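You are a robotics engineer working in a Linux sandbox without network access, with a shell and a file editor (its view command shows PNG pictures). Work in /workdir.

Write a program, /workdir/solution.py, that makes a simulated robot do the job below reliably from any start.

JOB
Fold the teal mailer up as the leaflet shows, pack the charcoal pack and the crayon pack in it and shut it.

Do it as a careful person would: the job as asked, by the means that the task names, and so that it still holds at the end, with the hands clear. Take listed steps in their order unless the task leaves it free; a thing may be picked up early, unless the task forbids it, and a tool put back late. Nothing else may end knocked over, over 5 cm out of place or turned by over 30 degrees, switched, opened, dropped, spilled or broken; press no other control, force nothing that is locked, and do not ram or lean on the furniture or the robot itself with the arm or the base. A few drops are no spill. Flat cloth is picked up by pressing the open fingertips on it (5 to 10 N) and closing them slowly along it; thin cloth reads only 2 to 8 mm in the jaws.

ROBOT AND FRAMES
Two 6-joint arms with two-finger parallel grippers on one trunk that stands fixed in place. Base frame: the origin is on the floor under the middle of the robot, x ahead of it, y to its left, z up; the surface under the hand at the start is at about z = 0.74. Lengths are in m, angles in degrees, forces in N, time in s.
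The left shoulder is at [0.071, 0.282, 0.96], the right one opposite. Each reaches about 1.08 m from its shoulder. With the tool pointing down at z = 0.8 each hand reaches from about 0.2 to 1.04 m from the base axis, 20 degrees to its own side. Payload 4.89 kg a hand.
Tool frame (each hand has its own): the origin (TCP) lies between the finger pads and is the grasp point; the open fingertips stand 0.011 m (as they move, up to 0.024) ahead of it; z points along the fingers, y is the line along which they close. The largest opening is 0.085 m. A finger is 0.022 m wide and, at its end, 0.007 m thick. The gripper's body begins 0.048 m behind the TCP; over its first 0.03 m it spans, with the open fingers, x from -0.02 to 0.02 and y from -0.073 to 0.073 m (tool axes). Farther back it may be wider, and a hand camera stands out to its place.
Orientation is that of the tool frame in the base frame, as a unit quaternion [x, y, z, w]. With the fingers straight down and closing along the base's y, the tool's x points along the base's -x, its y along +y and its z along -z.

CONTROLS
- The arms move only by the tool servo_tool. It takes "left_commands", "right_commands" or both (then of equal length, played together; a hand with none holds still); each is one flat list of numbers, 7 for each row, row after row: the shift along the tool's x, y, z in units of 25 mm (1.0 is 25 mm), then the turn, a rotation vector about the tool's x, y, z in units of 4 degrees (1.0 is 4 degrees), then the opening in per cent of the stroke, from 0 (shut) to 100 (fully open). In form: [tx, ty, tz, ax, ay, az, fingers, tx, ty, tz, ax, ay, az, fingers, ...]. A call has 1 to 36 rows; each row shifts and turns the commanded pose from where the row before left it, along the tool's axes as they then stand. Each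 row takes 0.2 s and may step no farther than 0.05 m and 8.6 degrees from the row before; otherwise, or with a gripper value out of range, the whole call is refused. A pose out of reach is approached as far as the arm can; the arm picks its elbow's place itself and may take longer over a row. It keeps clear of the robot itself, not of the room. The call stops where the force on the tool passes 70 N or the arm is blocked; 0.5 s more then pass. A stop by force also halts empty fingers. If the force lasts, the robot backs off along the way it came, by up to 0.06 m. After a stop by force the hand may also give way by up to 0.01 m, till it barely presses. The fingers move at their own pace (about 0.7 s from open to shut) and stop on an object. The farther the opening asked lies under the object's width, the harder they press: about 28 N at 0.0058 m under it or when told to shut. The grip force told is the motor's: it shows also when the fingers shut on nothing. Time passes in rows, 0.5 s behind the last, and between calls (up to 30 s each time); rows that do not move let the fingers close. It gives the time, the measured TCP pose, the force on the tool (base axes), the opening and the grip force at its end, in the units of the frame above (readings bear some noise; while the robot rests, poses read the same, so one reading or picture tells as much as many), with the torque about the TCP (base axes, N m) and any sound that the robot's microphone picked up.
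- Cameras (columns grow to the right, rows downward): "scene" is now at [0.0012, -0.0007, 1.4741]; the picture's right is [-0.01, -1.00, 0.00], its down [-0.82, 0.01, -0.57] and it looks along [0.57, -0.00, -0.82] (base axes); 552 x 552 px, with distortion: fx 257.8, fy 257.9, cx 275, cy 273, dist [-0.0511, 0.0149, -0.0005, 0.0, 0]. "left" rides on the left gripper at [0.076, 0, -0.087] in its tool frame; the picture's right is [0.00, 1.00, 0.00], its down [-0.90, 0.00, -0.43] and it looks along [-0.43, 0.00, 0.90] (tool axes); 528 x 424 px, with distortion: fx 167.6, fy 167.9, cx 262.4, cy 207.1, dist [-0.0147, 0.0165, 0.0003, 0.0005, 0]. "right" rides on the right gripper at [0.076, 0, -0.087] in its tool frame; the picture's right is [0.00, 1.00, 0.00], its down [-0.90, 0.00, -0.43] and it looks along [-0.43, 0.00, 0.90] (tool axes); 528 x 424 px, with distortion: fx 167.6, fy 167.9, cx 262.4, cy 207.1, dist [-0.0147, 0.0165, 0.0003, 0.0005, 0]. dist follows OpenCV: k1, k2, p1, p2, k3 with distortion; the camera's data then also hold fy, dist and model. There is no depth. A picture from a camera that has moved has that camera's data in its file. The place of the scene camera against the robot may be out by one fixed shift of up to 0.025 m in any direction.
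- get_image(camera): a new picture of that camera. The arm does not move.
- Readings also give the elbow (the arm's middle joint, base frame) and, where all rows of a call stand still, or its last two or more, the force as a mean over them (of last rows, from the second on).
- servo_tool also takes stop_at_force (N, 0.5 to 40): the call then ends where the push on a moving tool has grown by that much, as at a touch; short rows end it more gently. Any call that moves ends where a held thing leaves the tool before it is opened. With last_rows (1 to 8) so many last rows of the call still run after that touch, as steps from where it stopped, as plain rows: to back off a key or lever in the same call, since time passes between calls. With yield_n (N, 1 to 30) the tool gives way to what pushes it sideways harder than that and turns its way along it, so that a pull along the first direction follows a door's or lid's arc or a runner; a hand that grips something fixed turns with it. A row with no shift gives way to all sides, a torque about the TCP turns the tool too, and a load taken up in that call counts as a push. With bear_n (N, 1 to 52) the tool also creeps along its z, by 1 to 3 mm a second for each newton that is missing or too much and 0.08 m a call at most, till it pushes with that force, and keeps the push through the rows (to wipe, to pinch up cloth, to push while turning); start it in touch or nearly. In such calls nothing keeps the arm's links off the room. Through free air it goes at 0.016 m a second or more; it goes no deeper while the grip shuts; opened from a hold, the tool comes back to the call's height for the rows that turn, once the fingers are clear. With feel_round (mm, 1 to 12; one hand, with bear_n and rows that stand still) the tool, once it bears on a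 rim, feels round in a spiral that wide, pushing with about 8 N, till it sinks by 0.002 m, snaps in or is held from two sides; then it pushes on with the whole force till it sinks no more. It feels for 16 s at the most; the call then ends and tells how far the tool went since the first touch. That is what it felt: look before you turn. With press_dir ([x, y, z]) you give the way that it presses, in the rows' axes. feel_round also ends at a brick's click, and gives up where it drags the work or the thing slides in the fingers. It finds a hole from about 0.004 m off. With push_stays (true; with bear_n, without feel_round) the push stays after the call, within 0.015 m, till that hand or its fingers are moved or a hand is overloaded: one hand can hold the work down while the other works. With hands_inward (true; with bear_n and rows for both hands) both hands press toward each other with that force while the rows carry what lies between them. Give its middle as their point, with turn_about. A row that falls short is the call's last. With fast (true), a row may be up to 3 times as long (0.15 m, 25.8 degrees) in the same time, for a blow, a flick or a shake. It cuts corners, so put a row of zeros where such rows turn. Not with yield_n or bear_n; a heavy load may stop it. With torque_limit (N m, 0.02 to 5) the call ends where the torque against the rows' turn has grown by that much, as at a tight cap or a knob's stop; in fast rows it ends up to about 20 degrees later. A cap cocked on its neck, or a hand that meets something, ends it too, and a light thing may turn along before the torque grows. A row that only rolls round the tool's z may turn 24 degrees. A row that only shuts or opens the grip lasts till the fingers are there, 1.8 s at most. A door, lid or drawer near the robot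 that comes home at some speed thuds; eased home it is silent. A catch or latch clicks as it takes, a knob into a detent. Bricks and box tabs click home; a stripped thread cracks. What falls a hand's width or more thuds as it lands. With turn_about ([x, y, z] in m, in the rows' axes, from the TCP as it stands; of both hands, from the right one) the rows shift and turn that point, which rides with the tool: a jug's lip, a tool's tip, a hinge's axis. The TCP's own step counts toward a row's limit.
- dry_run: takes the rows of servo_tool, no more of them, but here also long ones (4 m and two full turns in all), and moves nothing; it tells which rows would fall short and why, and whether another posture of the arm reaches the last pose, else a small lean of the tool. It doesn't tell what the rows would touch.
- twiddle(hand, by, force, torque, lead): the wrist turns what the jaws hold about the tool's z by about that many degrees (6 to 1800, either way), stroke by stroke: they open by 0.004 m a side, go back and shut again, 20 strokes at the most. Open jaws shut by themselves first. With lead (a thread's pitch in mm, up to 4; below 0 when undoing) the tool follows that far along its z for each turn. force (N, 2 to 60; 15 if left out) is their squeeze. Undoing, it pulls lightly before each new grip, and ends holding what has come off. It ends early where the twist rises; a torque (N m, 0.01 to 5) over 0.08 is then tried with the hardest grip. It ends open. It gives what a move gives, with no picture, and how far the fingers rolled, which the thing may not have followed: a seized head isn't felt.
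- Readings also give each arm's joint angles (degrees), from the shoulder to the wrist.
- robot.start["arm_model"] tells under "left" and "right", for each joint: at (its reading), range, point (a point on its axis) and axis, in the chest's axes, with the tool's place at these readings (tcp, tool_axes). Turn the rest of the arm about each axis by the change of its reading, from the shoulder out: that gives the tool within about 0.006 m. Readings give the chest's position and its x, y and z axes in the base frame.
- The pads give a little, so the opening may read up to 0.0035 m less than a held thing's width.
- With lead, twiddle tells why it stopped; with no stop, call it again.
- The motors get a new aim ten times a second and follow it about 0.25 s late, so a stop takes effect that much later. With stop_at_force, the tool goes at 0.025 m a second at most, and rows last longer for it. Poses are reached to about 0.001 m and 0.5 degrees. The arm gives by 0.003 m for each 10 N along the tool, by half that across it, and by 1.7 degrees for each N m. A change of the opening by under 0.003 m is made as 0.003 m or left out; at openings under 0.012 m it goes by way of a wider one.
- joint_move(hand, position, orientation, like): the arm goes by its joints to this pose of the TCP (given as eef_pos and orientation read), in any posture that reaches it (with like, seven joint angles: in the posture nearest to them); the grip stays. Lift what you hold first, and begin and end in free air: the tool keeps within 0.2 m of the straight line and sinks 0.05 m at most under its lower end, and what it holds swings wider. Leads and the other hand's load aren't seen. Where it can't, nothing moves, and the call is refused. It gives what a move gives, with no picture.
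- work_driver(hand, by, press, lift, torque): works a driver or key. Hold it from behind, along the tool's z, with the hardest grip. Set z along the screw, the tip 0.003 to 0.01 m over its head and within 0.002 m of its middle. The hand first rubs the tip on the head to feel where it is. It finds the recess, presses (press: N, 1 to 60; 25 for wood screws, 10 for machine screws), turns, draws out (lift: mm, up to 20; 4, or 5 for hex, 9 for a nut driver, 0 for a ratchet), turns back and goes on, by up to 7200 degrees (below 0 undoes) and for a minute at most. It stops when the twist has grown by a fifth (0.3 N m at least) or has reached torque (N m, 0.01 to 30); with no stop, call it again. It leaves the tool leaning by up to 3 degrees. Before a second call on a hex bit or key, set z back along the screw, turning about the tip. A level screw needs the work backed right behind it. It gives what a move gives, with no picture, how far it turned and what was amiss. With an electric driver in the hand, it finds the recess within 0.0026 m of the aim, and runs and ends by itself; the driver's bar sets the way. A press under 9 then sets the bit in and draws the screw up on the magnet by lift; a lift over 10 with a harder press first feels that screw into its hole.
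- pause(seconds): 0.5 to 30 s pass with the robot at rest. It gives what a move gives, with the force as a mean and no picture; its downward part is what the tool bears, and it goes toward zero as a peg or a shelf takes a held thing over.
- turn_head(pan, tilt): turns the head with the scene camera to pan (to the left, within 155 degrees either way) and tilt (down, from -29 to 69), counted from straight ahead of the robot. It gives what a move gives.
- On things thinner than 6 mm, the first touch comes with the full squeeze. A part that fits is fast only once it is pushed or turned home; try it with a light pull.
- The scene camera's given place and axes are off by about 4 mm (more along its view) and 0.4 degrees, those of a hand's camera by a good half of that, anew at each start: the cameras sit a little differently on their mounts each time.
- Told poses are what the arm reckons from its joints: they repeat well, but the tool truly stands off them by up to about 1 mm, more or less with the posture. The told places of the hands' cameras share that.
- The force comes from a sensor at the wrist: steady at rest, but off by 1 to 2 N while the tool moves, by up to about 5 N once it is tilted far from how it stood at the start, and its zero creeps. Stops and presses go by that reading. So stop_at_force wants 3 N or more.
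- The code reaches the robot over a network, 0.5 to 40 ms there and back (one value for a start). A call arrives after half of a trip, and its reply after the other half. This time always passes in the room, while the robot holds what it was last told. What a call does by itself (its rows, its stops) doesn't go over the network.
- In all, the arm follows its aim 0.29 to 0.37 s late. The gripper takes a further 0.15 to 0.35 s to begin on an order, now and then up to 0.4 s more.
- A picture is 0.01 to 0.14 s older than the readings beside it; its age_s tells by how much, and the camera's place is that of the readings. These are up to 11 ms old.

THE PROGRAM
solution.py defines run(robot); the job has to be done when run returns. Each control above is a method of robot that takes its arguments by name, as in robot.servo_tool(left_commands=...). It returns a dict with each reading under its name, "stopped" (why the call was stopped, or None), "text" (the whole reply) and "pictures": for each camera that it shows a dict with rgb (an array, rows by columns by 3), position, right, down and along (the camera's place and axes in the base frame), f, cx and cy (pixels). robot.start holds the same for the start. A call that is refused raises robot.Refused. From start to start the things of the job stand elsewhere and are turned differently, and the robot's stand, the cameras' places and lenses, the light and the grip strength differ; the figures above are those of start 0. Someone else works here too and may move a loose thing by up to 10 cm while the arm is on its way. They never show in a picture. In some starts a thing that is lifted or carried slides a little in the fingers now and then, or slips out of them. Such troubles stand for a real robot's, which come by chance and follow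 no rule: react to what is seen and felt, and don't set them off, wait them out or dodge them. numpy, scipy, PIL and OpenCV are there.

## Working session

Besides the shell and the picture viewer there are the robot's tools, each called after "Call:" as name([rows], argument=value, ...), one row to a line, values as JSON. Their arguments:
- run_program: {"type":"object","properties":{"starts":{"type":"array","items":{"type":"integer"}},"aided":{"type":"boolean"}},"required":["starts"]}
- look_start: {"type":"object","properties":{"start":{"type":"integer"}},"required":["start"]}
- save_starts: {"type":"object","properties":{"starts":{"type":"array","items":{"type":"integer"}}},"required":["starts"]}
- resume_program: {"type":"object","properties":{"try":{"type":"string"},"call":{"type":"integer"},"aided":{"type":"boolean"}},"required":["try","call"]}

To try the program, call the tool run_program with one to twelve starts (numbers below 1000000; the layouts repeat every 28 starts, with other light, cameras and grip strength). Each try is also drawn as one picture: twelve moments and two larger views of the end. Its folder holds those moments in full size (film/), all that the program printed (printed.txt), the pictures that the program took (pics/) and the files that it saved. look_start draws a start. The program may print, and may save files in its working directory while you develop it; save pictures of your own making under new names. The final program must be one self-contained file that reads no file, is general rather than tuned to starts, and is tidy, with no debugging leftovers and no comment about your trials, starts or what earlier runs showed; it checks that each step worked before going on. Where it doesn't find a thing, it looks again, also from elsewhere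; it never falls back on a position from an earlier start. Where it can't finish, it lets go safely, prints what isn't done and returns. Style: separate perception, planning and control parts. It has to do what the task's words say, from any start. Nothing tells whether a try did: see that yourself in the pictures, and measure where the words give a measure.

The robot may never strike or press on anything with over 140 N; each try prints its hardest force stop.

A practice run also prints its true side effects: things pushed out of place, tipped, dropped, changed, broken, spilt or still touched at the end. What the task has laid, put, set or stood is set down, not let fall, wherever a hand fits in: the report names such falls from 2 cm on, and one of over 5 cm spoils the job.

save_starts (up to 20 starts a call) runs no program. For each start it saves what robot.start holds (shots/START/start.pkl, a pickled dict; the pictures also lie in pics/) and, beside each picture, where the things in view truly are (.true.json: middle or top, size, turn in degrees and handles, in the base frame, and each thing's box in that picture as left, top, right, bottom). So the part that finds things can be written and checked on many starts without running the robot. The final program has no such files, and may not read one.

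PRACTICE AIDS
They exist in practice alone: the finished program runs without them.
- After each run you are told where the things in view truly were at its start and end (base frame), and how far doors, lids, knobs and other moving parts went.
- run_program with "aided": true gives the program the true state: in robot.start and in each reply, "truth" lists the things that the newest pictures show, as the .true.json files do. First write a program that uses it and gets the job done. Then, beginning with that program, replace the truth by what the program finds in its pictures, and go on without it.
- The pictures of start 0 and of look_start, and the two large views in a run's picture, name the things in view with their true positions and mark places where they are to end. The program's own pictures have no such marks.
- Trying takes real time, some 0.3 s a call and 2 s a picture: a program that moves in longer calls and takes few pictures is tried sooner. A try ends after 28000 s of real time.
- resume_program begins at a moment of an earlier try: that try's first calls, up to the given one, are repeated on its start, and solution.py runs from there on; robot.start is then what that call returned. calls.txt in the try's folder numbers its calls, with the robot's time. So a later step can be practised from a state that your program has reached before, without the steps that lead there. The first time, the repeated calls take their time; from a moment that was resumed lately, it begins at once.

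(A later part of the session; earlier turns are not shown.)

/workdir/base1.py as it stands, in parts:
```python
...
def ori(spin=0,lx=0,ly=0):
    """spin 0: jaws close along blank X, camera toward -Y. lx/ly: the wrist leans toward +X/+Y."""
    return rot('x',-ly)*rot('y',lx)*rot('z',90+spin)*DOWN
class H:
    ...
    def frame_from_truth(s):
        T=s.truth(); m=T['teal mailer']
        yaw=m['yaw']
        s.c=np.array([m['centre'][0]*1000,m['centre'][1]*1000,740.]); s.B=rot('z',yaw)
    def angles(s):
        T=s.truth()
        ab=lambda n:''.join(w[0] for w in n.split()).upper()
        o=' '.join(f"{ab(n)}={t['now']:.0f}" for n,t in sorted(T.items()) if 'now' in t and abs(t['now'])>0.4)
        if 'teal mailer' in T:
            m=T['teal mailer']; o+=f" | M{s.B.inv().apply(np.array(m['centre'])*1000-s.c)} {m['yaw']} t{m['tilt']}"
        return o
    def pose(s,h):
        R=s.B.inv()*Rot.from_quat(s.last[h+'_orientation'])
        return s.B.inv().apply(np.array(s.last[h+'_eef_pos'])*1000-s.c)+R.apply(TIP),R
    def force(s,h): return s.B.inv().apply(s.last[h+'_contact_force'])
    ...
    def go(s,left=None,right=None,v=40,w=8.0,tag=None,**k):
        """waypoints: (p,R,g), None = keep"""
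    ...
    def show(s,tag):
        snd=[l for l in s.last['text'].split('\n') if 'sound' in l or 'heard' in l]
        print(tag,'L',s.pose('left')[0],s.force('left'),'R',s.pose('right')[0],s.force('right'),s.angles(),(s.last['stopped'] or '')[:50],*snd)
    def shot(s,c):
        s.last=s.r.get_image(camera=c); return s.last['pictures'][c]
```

Call:
run_program(starts=[0], aided=true)

```text
start 0: the program crashed; ended at 24 s after 16 calls; force stops 0; side effects: home box is still touched; picture: runs/005_start0/film.png
truly, at the start (base frame, m): teal mailer middle [0.58, -0.016, 0.741], turned -84.0 degrees; charcoal pack middle [0.652, 0.329, 0.748], turned 64.0 degrees; teal mailer inside top [0.584, -0.016, 0.743], turned -84.0 degrees; crayon pack middle [0.484, -0.329, 0.748], turned 147.0 degrees; teal mailer right inner wall middle [0.602, -0.219, 0.741], turned to 0.0 degrees (shut 90.0, open 0.0); teal mailer right wall top middle [0.598, -0.185, 0.741], turned to 0.0 degrees (shut 90.0, open 0.0); teal mailer right front ear middle [0.51, -0.148, 0.741], turned to -0.0 degrees (shut 90.0, open 0.0); teal mailer right outer wall middle [0.595, -0.15, 0.741], turned to -0.0 degrees (shut 90.0, open 0.0); teal mailer left inner wall middle [0.559, 0.187, 0.741], turned to 0.0 degrees (shut 90.0, open 0.0); teal mailer left lid wing middle [0.737, 0.116, 0.741], turned to 0.0 degrees (shut 90.0, open 0.0); teal mailer left back ear middle [0.651, 0.116, 0.741], turned to 0.0 degrees (shut 90.0, open 0.0); teal mailer left wall top middle [0.563, 0.153, 0.741], turned to 0.0 degrees (shut 90.0, open 0.0); teal mailer right back ear middle [0.677, -0.13, 0.741], turned to 0.0 degrees (shut 90.0, open 0.0); teal mailer left outer wall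 middle [0.566, 0.118, 0.741], turned to -0.0 degrees (shut 90.0, open 0.0); teal mailer front wall middle [0.496, -0.025, 0.741], turned to 0.0 degrees (shut 90.0, open 0.0); teal mailer right lid wing middle [0.761, -0.113, 0.741], turned to 0.0 degrees (shut 90.0, open 0.0)
truly, at the end (base frame, m): teal mailer middle [0.582, -0.018, 0.741], turned -84.0 degrees; charcoal pack middle [0.652, 0.329, 0.748], turned 64.0 degrees; teal mailer inside top [0.586, -0.018, 0.743], turned -84.0 degrees; crayon pack middle [0.484, -0.329, 0.748], turned 147.0 degrees; teal mailer left outer wall middle [0.568, 0.116, 0.741], turned to 0.0 degrees (shut 90.0, open 0.0); teal mailer right front ear middle [0.512, -0.15, 0.742], turned to 0.0 degrees (shut 90.0, open 0.0); teal mailer left back ear middle [0.652, 0.114, 0.742], turned to 0.0 degrees (shut 90.0, open 0.0); teal mailer left wall top middle [0.564, 0.151, 0.742], turned to -0.0 degrees (shut 90.0, open 0.0); teal mailer front wall middle [0.498, -0.027, 0.742], turned to 0.1 degrees (shut 90.0, open 0.0); teal mailer back wall middle [0.668, -0.009, 0.741], turned to 0.0 degrees (shut 90.0, open 0.0); teal mailer left front ear middle [0.485, 0.096, 0.742], turned to 0.0 degrees (shut 90.0, open 0.0); teal mailer left inner wall middle [0.56, 0.185, 0.742], turned to -0.0 degrees (shut 90.0, open 0.0); teal mailer right outer wall middle [0.597, -0.152, 0.741], turned to -0.0 degrees (shut 90.0, open 0.0); teal mailer right wall top middle [0.601, -0.187, 0.742], turned to 0.0 degrees (shut 90.0, open 0.0); teal mailer left lid wing middle [0.738, 0.115, 0.742], turned to 0.0 degrees (shut 90.0, open 0.0); teal mailer lid middle [0.751, 0.001, 0.742], turned to -0.0 degrees (shut 90.0, open 0.0)
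truly, parts that move: teal mailer right inner wall turns from 90 (shut) to 0 (open) degrees: 0 at the start, 0 to 0 on the way, 0 at the end; teal mailer right wall top turns from 90 (shut) to 0 (open) degrees: 0 at the start, 0 to 0 on the way, 0 at the end; teal mailer right front ear turns from 90 (shut) to 0 (open) degrees: -0 at the start, -0 to -0 on the way, 0 at the end; teal mailer right outer wall turns from 90 (shut) to 0 (open) degrees: -0 at the start, -0 to -0 on the way, -0 at the end; teal mailer left inner wall turns from 90 (shut) to 0 (open) degrees: 0 at the start, 0 to 0 on the way, -0 at the end; teal mailer left lid wing turns from 90 (shut) to 0 (open) degrees: 0 at the start, 0 to 0 on the way, 0 at the end; teal mailer left back ear turns from 90 (shut) to 0 (open) degrees: 0 at the start, 0 to 0 on the way, 0 at the end; teal mailer left wall top turns from 90 (shut) to 0 (open) degrees: 0 at the start, 0 to 0 on the way, -0 at the end
ce on the tool changed by as much as was asked; the commanded pose now lies on the row's line, as far along as the tool got
bear L [-58.4   9.7   3.6] [-5.2 -1.2 11.1] R [  69.6 -134.7   29.8] [-0.8 -0.2  1.3]  | M[1.1 0.9 1. ] -84.0 t0 
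touchR L [-57.7   9.9   3.4] [-4.9 -2.9 14.6] R [  70.2 -135.4    0.8] [-1.1 -0.1  1.9]  | M[2.2 1.8 1. ] -84.0 t0 stopped in row 12 (right hand): the force on the t
still L [-57.6  10.    3.4] [-4.7 -2.9 14.7] R [  69.9 -134.7    0.9] [-0.6 -0.   1.7]  | M[2.2 1.8 1. ] -84.0 t0 
up L [-57.6  10.    3.4] [-4.4 -3.  14.7] R [  69.8 -134.9    1.1] [-0.8 -0.   1.6]  | M[2.2 1.8 1. ] -84.0 t0 
edge L [-57.4  10.4   3.4] [-4.3 -1.1 13.8] R [  70.5 -125.6    1.9] [-0.9 -0.4  1. ]  | M[2.2 1.8 1. ] -84.0 t0 stopped in row 9 (right hand): the force on the to
still L [-57.3  10.4   3.4] [-4.5 -0.7 13.9] R [  70.5 -125.7    1.9] [-0.7 -0.4  1.1]  | M[2.2 1.8 1. ] -84.0 t0 
arc5 L [-57.3  10.4   3.4] [-4.6 -1.  14.3] R [  69.7 -124.9    6.8] [-0.9 -0.4  0.7]  | M[2.2 1.8 1. ] -84.0 t0 
arc10 L [-57.3  10.4   3.4] [-4.2 -0.9 14.2] R [  70.3 -124.5   13.2] [-1.  -0.4  1.3]  | M[2.2 1.8 1. ] -84.0 t0 
arc15 L [-57.3  10.4   3.4] [-4.5 -0.7 14.1] R [  70.5 -123.    17.3] [-0.7  0.1  1.1]  | M[2.2 1.8 1. ] -84.0 t0 
arc20 L [-57.2  10.4   3.4] [-4.4 -0.9 14. ] R [  69.4 -121.3   24.3] [-0.8 -0.4  0.9]  | M[2.2 1.8 1. ] -84.0 t0 
arc30 L [-57.2  10.4   3.4] [-4.1 -0.7 13.9] R [  69.8 -117.1   33. ] [-0.9 -0.1  1. ]  | M[2.2 1.8 1. ] -84.0 t0 
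arc40 L [-57.2  10.4   3.4] [-4.1 -1.  14.1] R [  70.3 -110.3   42.2] [-0.9 -0.2  1.1]  | M[2.2 1.8 1. ] -84.0 t0 
arc50 L [-57.2  10.5   3.4] [-4.3 -1.3 14.1] R [  70.1 -102.4   50.6] [-0.5 -0.2  1.2]  | M[2.2 1.8 1. ] -84.0 t0 
Traceback (most recent call last):
  File "solution.py", line 80, in run
    a.shot('scene'); a.show('shot'); a.shot('right'); a.show('shot')
                     ~~~~~~^^^^^^^^
  File "solution.py", line 60, in show
    print(tag,'L',s.pose('left')[0],s.force('left'),'R',s.pose('right')[0],s.force('right'),s.angles(),(s.last['stopped'] or '')[:50],*snd)
                  ~~~~~~^^^^^^^^
  File "solution.py", line 28, in pose
    R=s.B.inv()*Rot.from_quat(s.last[h+'_orientation'])
                              ~~~~~~^^^^^^^^^^^^^^^^^^
KeyError: 'left_orientation'
```

```bash
cd /workdir; head -40 runs/005_start0/printed.txt
```

```text
above L [-60.3  10.4  29.8] [-0.8 -0.   0.6] R [  69.6 -134.5   30.2] [-0.8 -0.3  1.3]  | M[0. 0. 1.] -84.0 t0 
touchL L [-59.5   9.2   4.5] [-0.8 -0.   1.9] R [  69.8 -134.5   29.7] [-0.9  0.1  1.2]  | M[0.1 1.  1. ] -84.0 t0 stopped in row 7 (left hand): the force on the too
clock: 4.8
left_eef_pos: [0.5818, 0.0542, 0.7663]
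left_orientation: [-0.05, 0.975, -0.215, 0.013]
left_contact_force: [-0.1, 0.8, 1.9]
left_ft_torque: [-0.19, -0.1, 0.02]
left_width: 0.0
left_gripper_force: 20.1
left_joint angles: [13.9, 36.4, 0.0, 111.5, 157.1, 66.7, 21.7]
left_elbow: [0.3031, 0.3529, 1.3021]
right_eef_pos: [0.4542, -0.1056, 0.7929]
right_orientation: [-0.052, 0.99, 0.13, -0.007]
right_contact_force: [0.0, 0.9, 1.2]
right_ft_torque: [-0.18, -0.02, 0.0]
right_width: 0.0
right_gripper_force: 22.4
right_joint angles: [15.7, 20.8, 0.0, 127.9, 151.3, 75.2, 10.1]
right_elbow: [0.203, -0.372, 1.3569]
left joints allow a turn about the tool's z of: [190.0, -150.0]
chest position: [0.0, -0.0001, 0.96]
chest axes: [[1.0, 0.0, 0.0], [0.0, 1.0, 0.0], [0.0, 0.0, 1.0]]
head pan, tilt: [-0.4, 55.0]
stopped in row 7 (left hand): the force on the tool changed by as much as was asked; the commanded pose now lies on the row's line, as far along as the tool got
bear L [-58.4   9.7   3.6] [-5.2 -1.2 11.1] R [  69.6 -134.7   29.8] [-0.8 -0.2  1.3]  | M[1.1 0.9 1. ] -84.0 t0 
touchR L [-57.7   9.9   3.4] [-4.9 -2.9 14.6] R [  70.2 -135.4    0.8] [-1.1 -0.1  1.9]  | M[2.2 1.8 1. ] -84.0 t0 stopped in row 12 (right hand): the force on the t
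still L [-57.6  10.    3.4] [-4.7 -2.9 14.7] R [  69.9 -134.7    0.9] [-0.6 -0.   1.7]  | M[2.2 1.8 1. ] -84.0 t0 
up L [-57.6  10.    3.4] [-4.4 -3.  14.7] R [  69.8 -134.9    1.1] [-0.8 -0.   1.6]  | M[2.2 1.8 1. ] -84.0 t0 
edge L [-57.4  10.4   3.4] [-4.3 -1.1 13.8] R [  70.5 -125.6    1.9] [-0.9 -0.4  1. ]  | M[2.2 1.8 1. ] -84.0 t0 stopped in row 9 (right hand): the force on the to
still L [-57.3  10.4   3.4] [-4.5 -0.7 13.9] R [  70.5 -125.7    1.9] [-0.7 -0.4  1.1]  | M[2.2 1.8 1. ] -84.0 t0 
arc5 L [-57.3  10.4   3.4] [-4.6 -1.  14.3] R [  69.7 -124.9    6.8] [-0.9 -0.4  0.7]  | M[2.2 1.8 1. ] -84.0 t0 
arc10 L [-57.3  10.4   3.4] [-4.2 -0.9 14.2] R [  70.3 -124.5   13.2] [-1.  -0.4  1.3]  | M[2.2 1.8 1. ] -84.0 t0 
arc15 L [-57.3  10.4   3.4] [-4.5 -0.7 14.1] R [  70.5 -123.    17.3] [-0.7  0.1  1.1]  | M[2.2 1.8 1. ] -84.0 t0 
arc20 L [-57.2  10.4   3.4] [-4.4 -0.9 14. ] R [  69.4 -121.3   24.3] [-0.8 -0.4  0.9]  | M[2.2 1.8 1. ] -84.0 t0 
arc30 L [-57.2  10.4   3.4] [-4.1 -0.7 13.9] R [  69.8 -117.1   33. ] [-0.9 -0.1  1. ]  | M[2.2 1.8 1. ] -84.0 t0 
arc40 L [-57.2  10.4   3.4] [-4.1 -1.  14.1] R [  70.3 -110.3   42.2] [-0.9 -0.2  1.1]  | M[2.2 1.8 1. ] -84.0 t0 
arc50 L [-57.2  10.5   3.4] [-4.3 -1.3 14.1] R [  70.1 -102.4   50.6] [-0.5 -0.2  1.2]  | M[2.2 1.8 1. ] -84.0 t0 
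Traceback (most recent call last):
```

View /workdir/runs/005_start0/film.png

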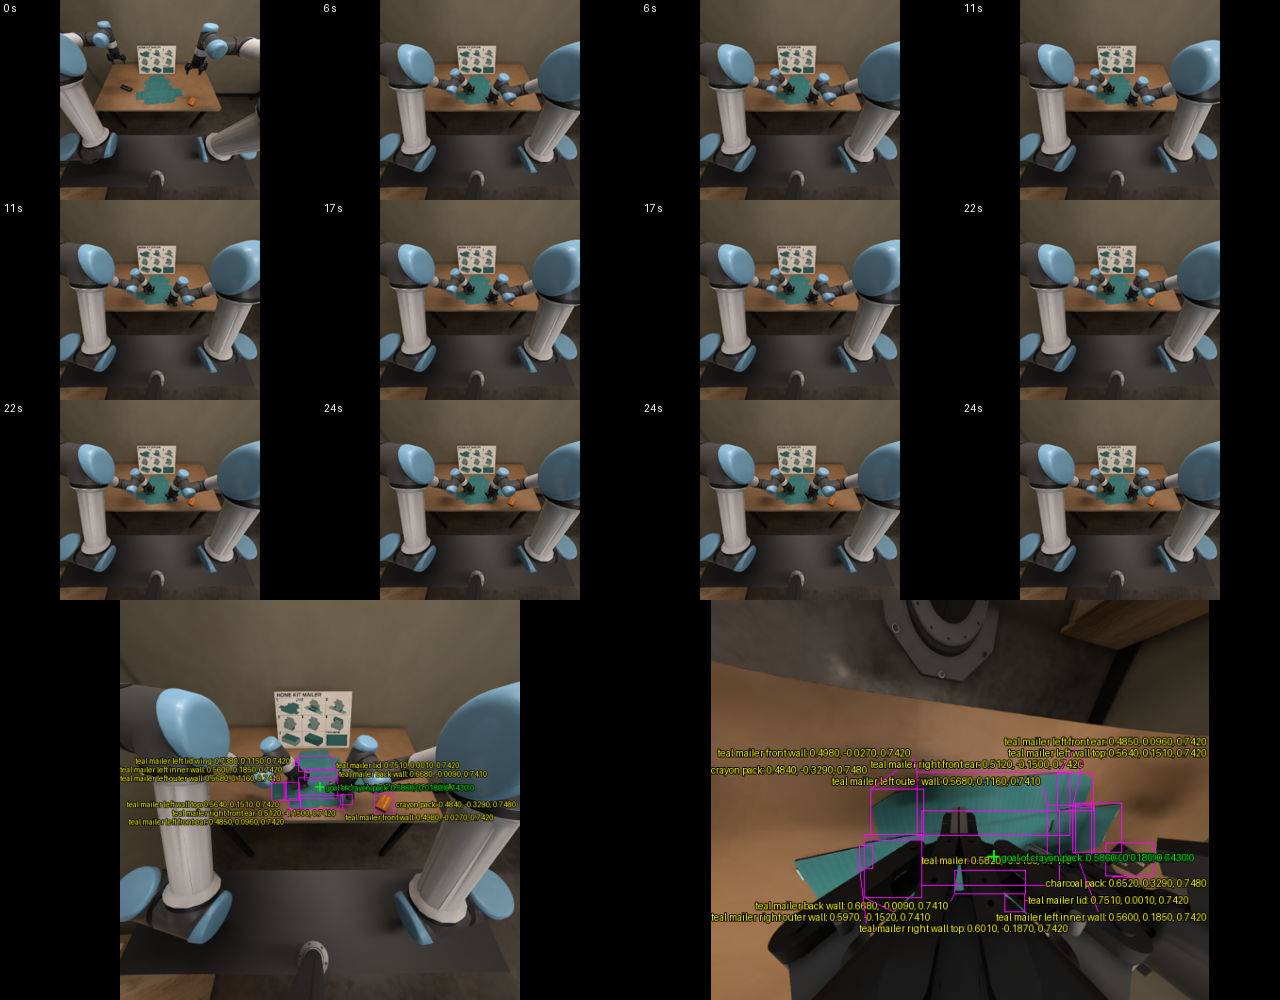

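```bash
cd /workdir; python3 - <<'EOF'
s=open('base1.py').read()
s=s.replace("s.last=s.r.get_image(camera=c); return s.last['pictures'][c]","r=s.r.get_image(camera=c); s.last['truth']=r.get('truth',[]); return r['pictures'][c]")
s=s.replace("24.0","22.8")
open('base1.py','w').write(s)
EOF
cat base1.py > solution.py; cat >> solution.py <<'EOF'
def run(robot):
    a=H(robot); a.frame_from_truth(); t0=time.time()
    RL=ori(0,-20); RR=ori(0,10)
    a.go(left=([-60,10,15],RL,0),right=([70,-135,10],RR,0),tag='above')
    a.go(left=([-60,10,-5],),stop_at_force=5,v=3,tag='touchL')
    p=a.pose('left')[0]
    a.go(left=(p+[0,0,-4],),tag='press')
    a.go(right=([70,-135,-5],),stop_at_force=3,v=2,tag='touchR')
    p=a.pose('right')[0]; z=p[2]+0.3
    a.go(right=([70,-120,z],),stop_at_force=4,v=1.5,tag='edge')
    p=a.pose('right')[0]
    a.go(right=([70,p[1]+2,z],),tag='push')
    a.go(right=[(None,)]*3,tag='still')
    for d in (5,10,20,30,40,50):
        r=np.radians(d)
        a.go(right=([70,p[1]+2+63*(1-np.cos(r)),z+63*np.sin(r)],),v=3,tag=f'arc{d}')
    a.shot('scene'); a.show('shot'); a.shot('right'); a.show('shot')
    print(time.time()-t0)
EOF
```

```text
(no output)
```

Call:
run_program(starts=[0], aided=true)

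```text
start 0: the program ran to its end; ended at 21 s after 15 calls; force stops 0; side effects: home box is still touched; picture: runs/006_start0/film.png
truly, at the start (base frame, m): teal mailer middle [0.58, -0.016, 0.741], turned -84.0 degrees; charcoal pack middle [0.652, 0.329, 0.748], turned 64.0 degrees; teal mailer inside top [0.584, -0.016, 0.743], turned -84.0 degrees; crayon pack middle [0.484, -0.329, 0.748], turned 147.0 degrees; teal mailer right inner wall middle [0.602, -0.219, 0.741], turned to 0.0 degrees (shut 90.0, open 0.0); teal mailer right wall top middle [0.598, -0.185, 0.741], turned to 0.0 degrees (shut 90.0, open 0.0); teal mailer right front ear middle [0.51, -0.148, 0.741], turned to -0.0 degrees (shut 90.0, open 0.0); teal mailer right outer wall middle [0.595, -0.15, 0.741], turned to -0.0 degrees (shut 90.0, open 0.0); teal mailer left inner wall middle [0.559, 0.187, 0.741], turned to 0.0 degrees (shut 90.0, open 0.0); teal mailer left lid wing middle [0.737, 0.116, 0.741], turned to 0.0 degrees (shut 90.0, open 0.0); teal mailer left back ear middle [0.651, 0.116, 0.741], turned to 0.0 degrees (shut 90.0, open 0.0); teal mailer left wall top middle [0.563, 0.153, 0.741], turned to 0.0 degrees (shut 90.0, open 0.0); teal mailer right back ear middle [0.677, -0.13, 0.741], turned to 0.0 degrees (shut 90.0, open 0.0); teal mailer left outer wall middle [0.566, 0.118, 0.741], turned to -0.0 degrees (shut 90.0, open 0.0); teal mailer front wall middle [0.496, -0.025, 0.741], turned to 0.0 degrees (shut 90.0, open 0.0); teal mailer right lid wing middle [0.761, -0.113, 0.741], turned to 0.0 degrees (shut 90.0, open 0.0)
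truly, at the end (base frame, m): teal mailer middle [0.587, -0.015, 0.741], turned -81.0 degrees; charcoal pack middle [0.652, 0.329, 0.748], turned 64.0 degrees; teal mailer inside top [0.591, -0.015, 0.743], turned -81.0 degrees; crayon pack middle [0.484, -0.329, 0.748], turned 147.0 degrees; teal mailer left outer wall middle [0.566, 0.118, 0.742], turned to 0.0 degrees (shut 90.0, open 0.0); teal mailer right front ear middle [0.522, -0.15, 0.742], turned to 0.0 degrees (shut 90.0, open 0.0); teal mailer left back ear middle [0.651, 0.12, 0.742], turned to 0.0 degrees (shut 90.0, open 0.0); teal mailer front wall middle [0.502, -0.028, 0.742], turned to 0.0 degrees (shut 90.0, open 0.0); teal mailer left wall top middle [0.561, 0.153, 0.742], turned to -0.0 degrees (shut 90.0, open 0.0); teal mailer back wall middle [0.671, -0.002, 0.741], turned to -0.0 degrees (shut 90.0, open 0.0); teal mailer left front ear middle [0.485, 0.095, 0.742], turned to 0.0 degrees (shut 90.0, open 0.0); teal mailer left inner wall middle [0.556, 0.187, 0.742], turned to -0.0 degrees (shut 90.0, open 0.0); teal mailer right outer wall middle [0.607, -0.149, 0.741], turned to -0.0 degrees (shut 90.0, open 0.0); teal mailer right wall top middle [0.612, -0.183, 0.741], turned to -0.0 degrees (shut 90.0, open 0.0); teal mailer left lid wing middle [0.737, 0.124, 0.742], turned to 0.0 degrees (shut 90.0, open 0.0); teal mailer lid middle [0.754, 0.01, 0.741], turned to 0.0 degrees (shut 90.0, open 0.0)
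truly, parts that move: teal mailer right inner wall turns from 90 (shut) to 0 (open) degrees: 0 at the start, 0 to 0 on the way, 0 at the end; teal mailer right wall top turns from 90 (shut) to 0 (open) degrees: 0 at the start, 0 to 0 on the way, -0 at the end; teal mailer right front ear turns from 90 (shut) to 0 (open) degrees: -0 at the start, -0 to -0 on the way, 0 at the end; teal mailer right outer wall turns from 90 (shut) to 0 (open) degrees: -0 at the start, -0 to -0 on the way, -0 at the end; teal mailer left inner wall turns from 90 (shut) to 0 (open) degrees: 0 at the start, 0 to 0 on the way, -0 at the end; teal mailer left lid wing turns from 90 (shut) to 0 (open) degrees: 0 at the start, 0 to 0 on the way, 0 at the end; teal mailer left back ear turns from 90 (shut) to 0 (open) degrees: 0 at the start, 0 to 0 on the way, 0 at the end; teal mailer left wall top turns from 90 (shut) to 0 (open) degrees: 0 at the start, 0 to 0 on the way, -0 at the end
above L [-60.4  10.   15.1] [-0.7 -0.1  0.4] R [  70.  -134.8   10. ] [-0.6 -0.4  0.8]  | M[0. 0. 1.] -84.0 t0 
touchL L [-60.4   9.9   5.3] [-0.4  0.2  1.9] R [  70.1 -135.     9.8] [-0.3  0.   0.7]  | M[0. 0. 1.] -84.0 t0 stopped in row 6 (left hand): the force on the too
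press L [-60.4  10.    4.5] [-1.4 -1.7  8.6] R [  70.1 -135.1    9.8] [-0.6 -0.   0.7]  | M[0. 0. 1.] -84.0 t0 
touchR L [-60.3   9.9   5.2] [-0.2  0.   2.8] R [  70.2 -135.6    1.6] [-0.6  0.2  1.4]  | M[0. 0. 1.] -84.0 t0 stopped in row 7 (right hand): the force on the to
edge L [-60.5  10.1   5.3] [-0.6 -0.   1.5] R [  70.4 -119.9    1.4] [-0.7 -0.3  1.2]  | M[-0.5  5.1  1. ] -82.0 t0 stopped in row 11 (right hand): the force on the t
push L [-60.6  10.1   5.4] [-0.7 -0.   1.1] R [  69.4 -117.8    1.6] [-0.7 -0.8  0.5]  | M[-0.3  7.1  1. ] -81.0 t0 
still L [-60.5  10.    5.4] [-1.2 -0.4  0.8] R [  69.4 -117.8    1.6] [-0.3 -0.5  0.7]  | M[-0.3  7.1  1. ] -81.0 t0 
arc5 L [-60.5  10.1   5.4] [-0.9 -0.6  1. ] R [  70.5 -117.8    7.4] [-0.7 -0.   0.8]  | M[-0.3  7.1  1. ] -81.0 t0 
arc10 L [-60.5  10.1   5.4] [-0.9 -0.7  1.2] R [  69.7 -117.2   13.2] [-0.6 -0.3  0.7]  | M[-0.3  7.1  1. ] -81.0 t0 
arc20 L [-60.5  10.1   5.4] [-0.8 -0.4  1.1] R [  70.4 -113.9   22.7] [-0.7 -0.2  0.5]  | M[-0.3  7.1  1. ] -81.0 t0 
arc30 L [-60.5  10.1   5.4] [-0.6 -0.1  1. ] R [  69.7 -110.    33.8] [-0.9  0.1  0.6]  | M[-0.3  7.1  1. ] -81.0 t0 
arc40 L [-60.5  10.1   5.4] [-1.1 -0.4  1. ] R [  69.9 -102.2   42.2] [-0.5 -0.4  0.6]  | M[-0.3  7.1  1. ] -81.0 t0 
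arc50 L [-60.5  10.1   5.4] [-0.8 -0.1  0.9] R [ 69.8 -95.9  50.2] [-0.5 -0.1  0.7]  | M[-0.3  7.1  1. ] -81.0 t0 
shot L [-60.5  10.1   5.4] [-0.8 -0.1  0.9] R [ 69.8 -95.9  50.2] [-0.5 -0.1  0.7]  | M[-0.3  7.1  1. ] -81.0 t0 
shot L [-60.5  10.1   5.4] [-0.8 -0.1  0.9] R [ 69.8 -95.9  50.2] [-0.5 -0.1  0.7]  | M[-0.3  7.1  1. ] -81.0 t0 
42.66796088218689
```

```bash
cd /workdir; cat base1.py > solution.py; cat >> solution.py <<'EOF'
def run(robot):
    a=H(robot); a.frame_from_truth(); t0=time.time()
    RL=ori(0,-20); RR=ori(0,10)
    a.go(left=([-20,20,9],RL,0),right=([70,-132,6],RR,0),tag='above')
    a.go(left=[(None,)]*3,bear_n=25,push_stays=True,press_dir=list(RL.inv().apply([0,0,-1])),tag='bear')
    a.go(right=([70,-132,-5],),stop_at_force=3,v=2,tag='touchR')
    p=a.pose('right')[0]; z=p[2]+0.0
    a.go(right=([70,-120,z],),stop_at_force=4,v=1.5,tag='edge')
    p=a.pose('right')[0]
    arc=lambda d,k:([70,p[1]+k+63*(1-np.cos(np.radians(d))),z+63*np.sin(np.radians(d))],)
    a.go(right=[arc(0,1.5),arc(0,1.5),arc(3,1.5),arc(6,1.5),arc(10,1.5),arc(15,1.5)],v=3,tag='push')
    a.go(right=[(None,)]*3,tag='still')
    for d in (25,40,50):
        a.go(right=arc(d,1.5),v=3,tag=f'arc{d}')
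    print(time.time()-t0)
EOF
```

```text
(no output)
```

Call:
run_program(starts=[0], aided=true)

```text
start 0: the program ran to its end; ended at 16 s after 9 calls; force stops 0; side effects: home box is still touched; picture: runs/007_start0/film.png
truly, at the start (base frame, m): teal mailer middle [0.58, -0.016, 0.741], turned -84.0 degrees; charcoal pack middle [0.652, 0.329, 0.748], turned 64.0 degrees; teal mailer inside top [0.584, -0.016, 0.743], turned -84.0 degrees; crayon pack middle [0.484, -0.329, 0.748], turned 147.0 degrees; teal mailer right inner wall middle [0.602, -0.219, 0.741], turned to 0.0 degrees (shut 90.0, open 0.0); teal mailer right wall top middle [0.598, -0.185, 0.741], turned to 0.0 degrees (shut 90.0, open 0.0); teal mailer right front ear middle [0.51, -0.148, 0.741], turned to -0.0 degrees (shut 90.0, open 0.0); teal mailer right outer wall middle [0.595, -0.15, 0.741], turned to -0.0 degrees (shut 90.0, open 0.0); teal mailer left inner wall middle [0.559, 0.187, 0.741], turned to 0.0 degrees (shut 90.0, open 0.0); teal mailer left lid wing middle [0.737, 0.116, 0.741], turned to 0.0 degrees (shut 90.0, open 0.0); teal mailer left back ear middle [0.651, 0.116, 0.741], turned to 0.0 degrees (shut 90.0, open 0.0); teal mailer left wall top middle [0.563, 0.153, 0.741], turned to 0.0 degrees (shut 90.0, open 0.0); teal mailer right back ear middle [0.677, -0.13, 0.741], turned to 0.0 degrees (shut 90.0, open 0.0); teal mailer left outer wall middle [0.566, 0.118, 0.741], turned to -0.0 degrees (shut 90.0, open 0.0); teal mailer front wall middle [0.496, -0.025, 0.741], turned to 0.0 degrees (shut 90.0, open 0.0); teal mailer right lid wing middle [0.761, -0.113, 0.741], turned to 0.0 degrees (shut 90.0, open 0.0)
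truly, at the end (base frame, m): teal mailer middle [0.581, -0.016, 0.741], turned -84.0 degrees; charcoal pack middle [0.652, 0.329, 0.748], turned 64.0 degrees; teal mailer inside top [0.585, -0.016, 0.743], turned -84.0 degrees; crayon pack middle [0.484, -0.329, 0.748], turned 147.0 degrees; teal mailer back wall middle [0.666, -0.007, 0.741], turned to 0.0 degrees (shut 90.0, open 0.0); teal mailer right front ear middle [0.51, -0.148, 0.742], turned to 0.0 degrees (shut 90.0, open 0.0); teal mailer front wall middle [0.496, -0.025, 0.741], turned to 0.0 degrees (shut 90.0, open 0.0); teal mailer left outer wall middle [0.567, 0.118, 0.741], turned to 0.0 degrees (shut 90.0, open 0.0); teal mailer left back ear middle [0.652, 0.116, 0.741], turned to 0.0 degrees (shut 90.0, open 0.0); teal mailer right outer wall middle [0.595, -0.15, 0.741], turned to 0.0 degrees (shut 90.0, open 0.0); teal mailer left front ear middle [0.484, 0.098, 0.742], turned to 0.0 degrees (shut 90.0, open 0.0); teal mailer left wall top middle [0.563, 0.153, 0.742], turned to -0.0 degrees (shut 90.0, open 0.0); teal mailer lid middle [0.749, 0.001, 0.742], turned to -0.0 degrees (shut 90.0, open 0.0); teal mailer right wall top middle [0.599, -0.185, 0.742], turned to -0.0 degrees (shut 90.0, open 0.0); teal mailer right back ear middle [0.677, -0.131, 0.742], turned to 0.0 degrees (shut 90.0, open 0.0); teal mailer left lid wing middle [0.738, 0.116, 0.742], turned to 0.0 degrees (shut 90.0, open 0.0)
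truly, parts that move: teal mailer right inner wall turns from 90 (shut) to 0 (open) degrees: 0 at the start, 0 to 0 on the way, 0 at the end; teal mailer right wall top turns from 90 (shut) to 0 (open) degrees: 0 at the start, 0 to 0 on the way, -0 at the end; teal mailer right front ear turns from 90 (shut) to 0 (open) degrees: -0 at the start, -0 to -0 on the way, 0 at the end; teal mailer right outer wall turns from 90 (shut) to 0 (open) degrees: -0 at the start, -0 to -0 on the way, 0 at the end; teal mailer left inner wall turns from 90 (shut) to 0 (open) degrees: 0 at the start, 0 to 0 on the way, 0 at the end; teal mailer left lid wing turns from 90 (shut) to 0 (open) degrees: 0 at the start, 0 to 0 on the way, 0 at the end; teal mailer left back ear turns from 90 (shut) to 0 (open) degrees: 0 at the start, 0 to 0 on the way, 0 at the end; teal mailer left wall top turns from 90 (shut) to 0 (open) degrees: 0 at the start, 0 to 0 on the way, -0 at the end
above L [-20.3  19.9   9. ] [-1.  -0.1  0.6] R [  70.  -132.     5.9] [-0.4 -0.2  0.9]  | M[0. 0. 1.] -84.0 t0 
bear L [-20.3  19.7   4.1] [-4.1 -5.3 23.1] R [  70.1 -132.3    6.4] [-0.6 -0.4  1.1]  | M[0.1 1.  1. ] -84.0 t0 
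touchR L [-20.3  19.8   4. ] [-4.3 -6.  25.9] R [  70.  -132.5    1.3] [-0.3 -0.1  1.2]  | M[0.1 1.  1. ] -84.0 t0 stopped in row 5 (right hand): the force on the to
edge L [-20.2  19.8   4. ] [-4.1 -5.9 25.8] R [  69.9 -129.4    2.1] [-0.9 -0.2  0.7]  | M[0.1 1.  1. ] -84.0 t0 stopped in row 4 (right hand): the force on the to
push L [-20.2  19.9   4. ] [-4.  -5.7 25.7] R [  69.6 -126.1   16.6] [-0.5 -0.1  0.6]  | M[0.1 1.  1. ] -84.0 t0 
still L [-20.2  19.9   4. ] [-4.1 -5.8 25.4] R [  69.7 -126.1   16.5] [-0.6 -0.3  1. ]  | M[0.1 1.  1. ] -84.0 t0 
arc25 L [-20.2  19.9   4. ] [-4.  -5.7 25.3] R [  69.8 -121.9   28.2] [-0.3 -0.3  0.8]  | M[0.1 1.  1. ] -84.0 t0 
arc40 L [-20.2  20.    4. ] [-4.2 -5.2 25.3] R [  70.  -112.9   41.4] [-0.7 -0.2  0.7]  | M[0.1 1.  1. ] -84.0 t0 
arc50 L [-20.2  20.    4. ] [-4.3 -5.5 25.6] R [  69.9 -105.7   49.8] [-0.4 -0.2  0.7]  | M[0.1 1.  1. ] -84.0 t0 
33.475903034210205
```

```bash
cd /workdir; cat base1.py > solution.py; cat >> solution.py <<'EOF'
def run(robot):
    a=H(robot); a.frame_from_truth(); t0=time.time()
    RL=ori(0,-20); RR=ori(0,10)
    a.go(left=([-20,20,9],RL,0),right=([70,-130,6],RR,0),tag='above')
    a.go(left=[(None,)]*3,bear_n=30,push_stays=True,press_dir=list(RL.inv().apply([0,0,-1])),tag='bear')
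    z=1.9
    a.go(right=[([70,-130,z],),([70,-126,z],),([70,-125,z],)],v=3,tag='edge')
    arc=lambda d,k:([70,-127+k+63*(1-np.cos(np.radians(d))),z+63*np.sin(np.radians(d))],)
    a.go(right=[arc(0,2.5),arc(0,2.5),arc(2,2.5),arc(4,2.5),arc(6,2.5),arc(10,2.5),arc(15,2.5)],v=3,tag='push')
    a.go(right=[(None,)]*3,tag='still')
    for d in (25,40,50):
        a.go(right=arc(d,2.5),v=3,tag=f'arc{d}')
    print(time.time()-t0)
EOF
```

```text
(no output)
```

Call:
run_program(starts=[0], aided=true)

```text
start 0: the program ran to its end; ended at 15 s after 8 calls; force stops 0; side effects: home box is still touched; picture: runs/008_start0/film.png
truly, at the start (base frame, m): teal mailer middle [0.58, -0.016, 0.741], turned -84.0 degrees; charcoal pack middle [0.652, 0.329, 0.748], turned 64.0 degrees; teal mailer inside top [0.584, -0.016, 0.743], turned -84.0 degrees; crayon pack middle [0.484, -0.329, 0.748], turned 147.0 degrees; teal mailer right inner wall middle [0.602, -0.219, 0.741], turned to 0.0 degrees (shut 90.0, open 0.0); teal mailer right wall top middle [0.598, -0.185, 0.741], turned to 0.0 degrees (shut 90.0, open 0.0); teal mailer right front ear middle [0.51, -0.148, 0.741], turned to -0.0 degrees (shut 90.0, open 0.0); teal mailer right outer wall middle [0.595, -0.15, 0.741], turned to -0.0 degrees (shut 90.0, open 0.0); teal mailer left inner wall middle [0.559, 0.187, 0.741], turned to 0.0 degrees (shut 90.0, open 0.0); teal mailer left lid wing middle [0.737, 0.116, 0.741], turned to 0.0 degrees (shut 90.0, open 0.0); teal mailer left back ear middle [0.651, 0.116, 0.741], turned to 0.0 degrees (shut 90.0, open 0.0); teal mailer left wall top middle [0.563, 0.153, 0.741], turned to 0.0 degrees (shut 90.0, open 0.0); teal mailer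 right back ear middle [0.677, -0.13, 0.741], turned to 0.0 degrees (shut 90.0, open 0.0); teal mailer left outer wall middle [0.566, 0.118, 0.741], turned to -0.0 degrees (shut 90.0, open 0.0); teal mailer front wall middle [0.496, -0.025, 0.741], turned to 0.0 degrees (shut 90.0, open 0.0); teal mailer right lid wing middle [0.761, -0.113, 0.741], turned to 0.0 degrees (shut 90.0, open 0.0)
truly, at the end (base frame, m): teal mailer middle [0.582, -0.016, 0.741], turned -84.0 degrees; charcoal pack middle [0.652, 0.329, 0.748], turned 64.0 degrees; teal mailer inside top [0.586, -0.016, 0.743], turned -84.0 degrees; crayon pack middle [0.484, -0.329, 0.748], turned 147.0 degrees; teal mailer back wall middle [0.667, -0.007, 0.741], turned to 0.0 degrees (shut 90.0, open 0.0); teal mailer right front ear middle [0.512, -0.149, 0.742], turned to 0.0 degrees (shut 90.0, open 0.0); teal mailer front wall middle [0.497, -0.026, 0.742], turned to 0.3 degrees (shut 90.0, open 0.0); teal mailer left outer wall middle [0.567, 0.118, 0.742], turned to 0.1 degrees (shut 90.0, open 0.0); teal mailer left back ear middle [0.652, 0.116, 0.742], turned to 0.0 degrees (shut 90.0, open 0.0); teal mailer right outer wall middle [0.597, -0.15, 0.741], turned to 0.0 degrees (shut 90.0, open 0.0); teal mailer left front ear middle [0.485, 0.097, 0.742], turned to 0.0 degrees (shut 90.0, open 0.0); teal mailer left wall top middle [0.563, 0.152, 0.742], turned to -0.0 degrees (shut 90.0, open 0.0); teal mailer lid middle [0.75, 0.003, 0.742], turned to -0.0 degrees (shut 90.0, open 0.0); teal mailer right wall top middle [0.601, -0.185, 0.742], turned to -0.0 degrees (shut 90.0, open 0.0); teal mailer right back ear middle [0.68, -0.13, 0.742], turned to 0.0 degrees (shut 90.0, open 0.0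); teal mailer left lid wing middle [0.738, 0.117, 0.742], turned to 0.0 degrees (shut 90.0, open 0.0)
truly, parts that move: teal mailer right inner wall turns from 90 (shut) to 0 (open) degrees: 0 at the start, 0 to 0 on the way, 0 at the end; teal mailer right wall top turns from 90 (shut) to 0 (open) degrees: 0 at the start, 0 to 0 on the way, -0 at the end; teal mailer right front ear turns from 90 (shut) to 0 (open) degrees: -0 at the start, -0 to -0 on the way, 0 at the end; teal mailer right outer wall turns from 90 (shut) to 0 (open) degrees: -0 at the start, -0 to -0 on the way, 0 at the end; teal mailer left inner wall turns from 90 (shut) to 0 (open) degrees: 0 at the start, 0 to 0 on the way, 0 at the end; teal mailer left lid wing turns from 90 (shut) to 0 (open) degrees: 0 at the start, 0 to 0 on the way, 0 at the end; teal mailer left back ear turns from 90 (shut) to 0 (open) degrees: 0 at the start, 0 to 0 on the way, 0 at the end; teal mailer left wall top turns from 90 (shut) to 0 (open) degrees: 0 at the start, 0 to 0 on the way, -0 at the end
above L [-20.2  20.1   8.8] [-0.9 -0.1  0.2] R [  70.5 -129.8    5.6] [-0.3 -0.2  0.7]  | M[0. 0. 1.] -84.0 t0 
bear L [-20.   19.7   4.1] [-4.2 -6.1 26. ] R [  70.5 -130.1    6. ] [-0.5 -0.2  0.6]  | M[0.1 1.  1. ] -84.0 t0 
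edge L [-19.9  19.8   4. ] [-4.4 -6.9 30.2] R [  69.2 -126.5    2. ] [-0.1 -3.7  1.1]  | M[0.1 1.  1. ] -84.0 t0 
push L [-19.6  21.3   4.1] [-3.9 -4.  29.5] R [  70.  -121.1   18.2] [-0.4  0.1  0.6]  | M[0.2 2.  1. ] -84.0 t0 
still L [-19.6  21.3   4.1] [-3.8 -3.5 29.7] R [  70.  -121.1   18.2] [-1.   0.1  0.8]  | M[0.2 2.  1. ] -84.0 t0 
arc25 L [-19.6  21.4   4.1] [-4.1 -3.8 29.9] R [  70.1 -118.5   28.2] [-0.5 -0.1  0.7]  | M[0.2 2.  1. ] -84.0 t0 
arc40 L [-19.6  21.4   4.1] [-3.7 -3.6 30.1] R [  70.5 -109.8   42.9] [-0.7 -0.   0.8]  | M[0.2 2.  1. ] -84.0 t0 
arc50 L [-19.6  21.4   4.1] [-3.8 -3.6 29.8] R [  70.2 -101.6   49.7] [-1.  -0.2  0.6]  | M[0.2 2.  1. ] -84.0 t0 
25.893624305725098
```

```bash
cd /workdir; cat base1.py > solution.py; cat >> solution.py <<'EOF'
def run(robot):
    a=H(robot); a.frame_from_truth(); t0=time.time()
    RL=ori(0,-20); RR=ori(0,0)
    a.go(left=([-20,20,9],RL,0),right=([70,-133,6],RR,0),tag='above')
    a.go(left=[(None,)]*3,bear_n=40,push_stays=True,press_dir=list(RL.inv().apply([0,0,-1])),tag='bear')
    a.go(right=([70,-133,-5],),stop_at_force=3,v=2,tag='touchR')
    z=a.pose('right')[0][2]+0.4
    a.go(right=[([70,-133,z+2],),([70,-133,z],),([70,-126,z],)],v=3,tag='edge')
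    pd=list(RR.inv().apply([0,1,0]))
    a.go(right=[(None,)]*3,bear_n=6,press_dir=pd,tag='bearR')
    a.shot('left'); a.shot('right')
    for i in range(4):
        p=a.pose('right')[0]
        a.go(right=(p+[0,0,1.5],),v=0.5,bear_n=6,press_dir=pd,tag='up')
    # pad face
    RR=ori(90,0); o=42.5
    a.go(right=[([70,-133,30],),([70,-121+o,30],RR,100),([70,-121+o,15],)],tag='open')
    a.go(right=([70,-121+o,-20],),stop_at_force=3,v=2,tag='touchR')
    a.shot('left'); a.shot('right')
    print(time.time()-t0)
EOF
```

```text
(no output)
```

Call:
run_program(starts=[0], aided=true)

```text
start 0: the program ran to its end; ended at 21 s after 15 calls; force stops 0; side effects: home box is still touched; picture: runs/009_start0/film.png
truly, at the start (base frame, m): teal mailer middle [0.58, -0.016, 0.741], turned -84.0 degrees; charcoal pack middle [0.652, 0.329, 0.748], turned 64.0 degrees; teal mailer inside top [0.584, -0.016, 0.743], turned -84.0 degrees; crayon pack middle [0.484, -0.329, 0.748], turned 147.0 degrees; teal mailer right inner wall middle [0.602, -0.219, 0.741], turned to 0.0 degrees (shut 90.0, open 0.0); teal mailer right wall top middle [0.598, -0.185, 0.741], turned to 0.0 degrees (shut 90.0, open 0.0); teal mailer right front ear middle [0.51, -0.148, 0.741], turned to -0.0 degrees (shut 90.0, open 0.0); teal mailer right outer wall middle [0.595, -0.15, 0.741], turned to -0.0 degrees (shut 90.0, open 0.0); teal mailer left inner wall middle [0.559, 0.187, 0.741], turned to 0.0 degrees (shut 90.0, open 0.0); teal mailer left lid wing middle [0.737, 0.116, 0.741], turned to 0.0 degrees (shut 90.0, open 0.0); teal mailer left back ear middle [0.651, 0.116, 0.741], turned to 0.0 degrees (shut 90.0, open 0.0); teal mailer left wall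 top middle [0.563, 0.153, 0.741], turned to 0.0 degrees (shut 90.0, open 0.0); teal mailer right back ear middle [0.677, -0.13, 0.741], turned to 0.0 degrees (shut 90.0, open 0.0); teal mailer left outer wall middle [0.566, 0.118, 0.741], turned to -0.0 degrees (shut 90.0, open 0.0); teal mailer front wall middle [0.496, -0.025, 0.741], turned to 0.0 degrees (shut 90.0, open 0.0); teal mailer right lid wing middle [0.761, -0.113, 0.741], turned to 0.0 degrees (shut 90.0, open 0.0)
truly, at the end (base frame, m): teal mailer middle [0.582, -0.016, 0.741], turned -84.0 degrees; charcoal pack middle [0.652, 0.329, 0.748], turned 64.0 degrees; teal mailer inside top [0.586, -0.016, 0.743], turned -84.0 degrees; crayon pack middle [0.484, -0.329, 0.748], turned 147.0 degrees; teal mailer right front ear middle [0.512, -0.149, 0.742], turned to 0.0 degrees (shut 90.0, open 0.0); teal mailer front wall middle [0.497, -0.026, 0.742], turned to 0.6 degrees (shut 90.0, open 0.0); teal mailer back wall middle [0.667, -0.007, 0.741], turned to 0.0 degrees (shut 90.0, open 0.0); teal mailer right outer wall middle [0.597, -0.151, 0.741], turned to 0.0 degrees (shut 90.0, open 0.0); teal mailer left outer wall middle [0.567, 0.118, 0.741], turned to 0.0 degrees (shut 90.0, open 0.0); teal mailer left back ear middle [0.652, 0.116, 0.742], turned to 0.0 degrees (shut 90.0, open 0.0); teal mailer right wall top middle [0.601, -0.185, 0.742], turned to -0.0 degrees (shut 90.0, open 0.0); teal mailer left front ear middle [0.485, 0.097, 0.742], turned to 0.0 degrees (shut 90.0, open 0.0); teal mailer left wall top middle [0.563, 0.152, 0.742], turned to -0.0 degrees (shut 90.0, open 0.0); teal mailer lid middle [0.75, 0.002, 0.742], turned to -0.0 degrees (shut 90.0, open 0.0); teal mailer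 right inner wall middle [0.604, -0.219, 0.742], turned to -0.0 degrees (shut 90.0, open 0.0); teal mailer right back ear middle [0.679, -0.13, 0.742], turned to 0.0 degrees (shut 90.0, open 0.0)
truly, parts that move: teal mailer right inner wall turns from 90 (shut) to 0 (open) degrees: 0 at the start, 0 to 0 on the way, -0 at the end; teal mailer right wall top turns from 90 (shut) to 0 (open) degrees: 0 at the start, 0 to 0 on the way, -0 at the end; teal mailer right front ear turns from 90 (shut) to 0 (open) degrees: -0 at the start, -0 to -0 on the way, 0 at the end; teal mailer right outer wall turns from 90 (shut) to 0 (open) degrees: -0 at the start, -0 to -0 on the way, 0 at the end; teal mailer left inner wall turns from 90 (shut) to 0 (open) degrees: 0 at the start, 0 to 0 on the way, 0 at the end; teal mailer left lid wing turns from 90 (shut) to 0 (open) degrees: 0 at the start, 0 to 0 on the way, 0 at the end; teal mailer left back ear turns from 90 (shut) to 0 (open) degrees: 0 at the start, 0 to 0 on the way, 0 at the end; teal mailer left wall top turns from 90 (shut) to 0 (open) degrees: 0 at the start, 0 to 0 on the way, -0 at the end
above L [-20.5  20.4   9.1] [-1.2 -0.3  0.3] R [  70.3 -132.7    5.7] [ 0.3 -0.2  0. ]  | M[0. 0. 1.] -84.0 t0 
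bear L [-20.2  19.9   3.9] [-4.8 -6.6 30.2] R [  70.4 -133.1    6. ] [-0.1  0.   0.1]  | M[0.1 1.  1. ] -84.0 t0 
touchR L [-20.1  19.9   3.9] [-5.7 -8.9 39.5] R [  69.8 -133.1    0.9] [-0.1 -0.1  0.4]  | M[0.1 1.  1. ] -84.0 t0 stopped in row 6 (right hand): the force on the to
edge L [-20.1  20.    3.9] [-5.5 -9.1 39.3] R [  70.3 -127.     1.5] [ 0.1 -0.1  0.2]  | M[0.1 1.  1. ] -84.0 t0 
bearR L [-20.1  20.3   3.9] [-5.  -7.6 39.2] R [  69.9 -126.3    1. ] [ 0.8 -5.   1.3]  | M[0.1 1.  1. ] -84.0 t0 
up L [-19.8  20.6   3.9] [-4.9 -7.3 38.9] R [  70.1 -125.9    1.6] [ 0.3 -5.2  0.2] FW=0 | M[0.1 1.  1. ] -84.0 t0 
up L [-19.8  20.7   3.9] [-5.  -6.9 39.3] R [  70.2 -125.5    3.1] [ 2.8 -6.2 -0.6] FW=2 | M[0.1 1.  1. ] -84.0 t0 
up L [-19.7  20.8   3.9] [-4.8 -6.8 38.9] R [  70.  -125.6    4.6] [ 1.9 -6.2 -0.8] FW=3 | M[0.1 1.  1. ] -84.0 t0 
up L [-19.7  21.1   3.9] [-4.3 -5.9 38.9] R [  70.3 -125.1    6.3] [ 0.2 -5.5 -1.4] FW=5 | M[0.2 2.  1. ] -84.0 t0 
open L [-19.6  21.1   3.9] [-4.4 -6.  38.7] R [ 69.5 -76.4  15.7] [-0.1  0.4  0.7] FW=1 | M[0.2 2.  1. ] -84.0 t0 
touchR L [-19.7  21.2   3.9] [-4.3 -5.9 38.4] R [ 69.1 -77.2  -9.7] [0.1 0.4 0.9] FW=1 | M[0.2 2.  1. ] -84.0 t0 stopped in row 16 (right hand): the force on the t
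48.70533037185669
```

```bash
cd /workdir; cat base1.py > solution.py; cat >> solution.py <<'EOF'
def run(robot):
    a=H(robot); a.frame_from_truth(); t0=time.time()
    RL=ori(0,-20); RR=ori(0,0); X=70
    def sh(tag): print(tag,a.pose('right')[0],a.force('right'),a.angles(),round(a.last['clock'],1),(a.last['stopped'] or '')[:60])
    a.go(left=([-30,30,9],RL,0),right=([X,-131,6],RR,0))
    a.go(left=[(None,)]*3,bear_n=40,push_stays=True,press_dir=list(RL.inv().apply([0,0,-1])),tag='bear')
    a.go(right=[([X,-131,1.3],),([X,-127,1.3],)],v=3)
    pd=list(RR.inv().apply([0,1,0]))
    a.go(right=[(None,)]*3,bear_n=7,press_dir=pd); sh('bear')
    p=a.pose('right')[0]
    arc=lambda d:(p+[0,63*(1-np.cos(np.radians(d))),63*np.sin(np.radians(d))],)
    a.go(right=[arc(1),arc(2),arc(4),arc(6),arc(9),arc(12)],bear_n=7,press_dir=pd); sh('12')
    def rel(d0,d1,step=3):
        q=a.pose('right')[0]
        return [(q+arc(d)[0]-arc(d0)[0],) for d in np.arange(d0+step,d1+0.1,step)]
    a.go(right=rel(12,30),bear_n=6,press_dir=pd); sh('30')
    a.go(right=[(None,)]*3); sh('still')
    a.go(right=([X,-135,a.pose('right')[0][2]],)); sh('released')
    robot.pause(seconds=3); a.go(right=[(None,)]); sh('later')
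    # push under with a leaning finger
    RR=ori(0,0,-45)
    a.go(right=([X,-135,12],RR)); sh('lean')
    def tip(d,r=45):
        d=np.radians(d); return ([X,-53-r*np.cos(d)-11*np.sin(d)*0-7.8,1.5+r*np.sin(d)-7.8],)
    for d in (25,40,50,60,70,80,90):
        a.go(right=[tip(d,55)]*3,v=5); sh(d)
    a.go(right=([X,-130,56],)); sh('released')
    a.last=robot.pause(seconds=3); sh('later')
    a.last=robot.pause(seconds=10); sh('later')
    print(time.time()-t0)
EOF
```

```text
(no output)
```

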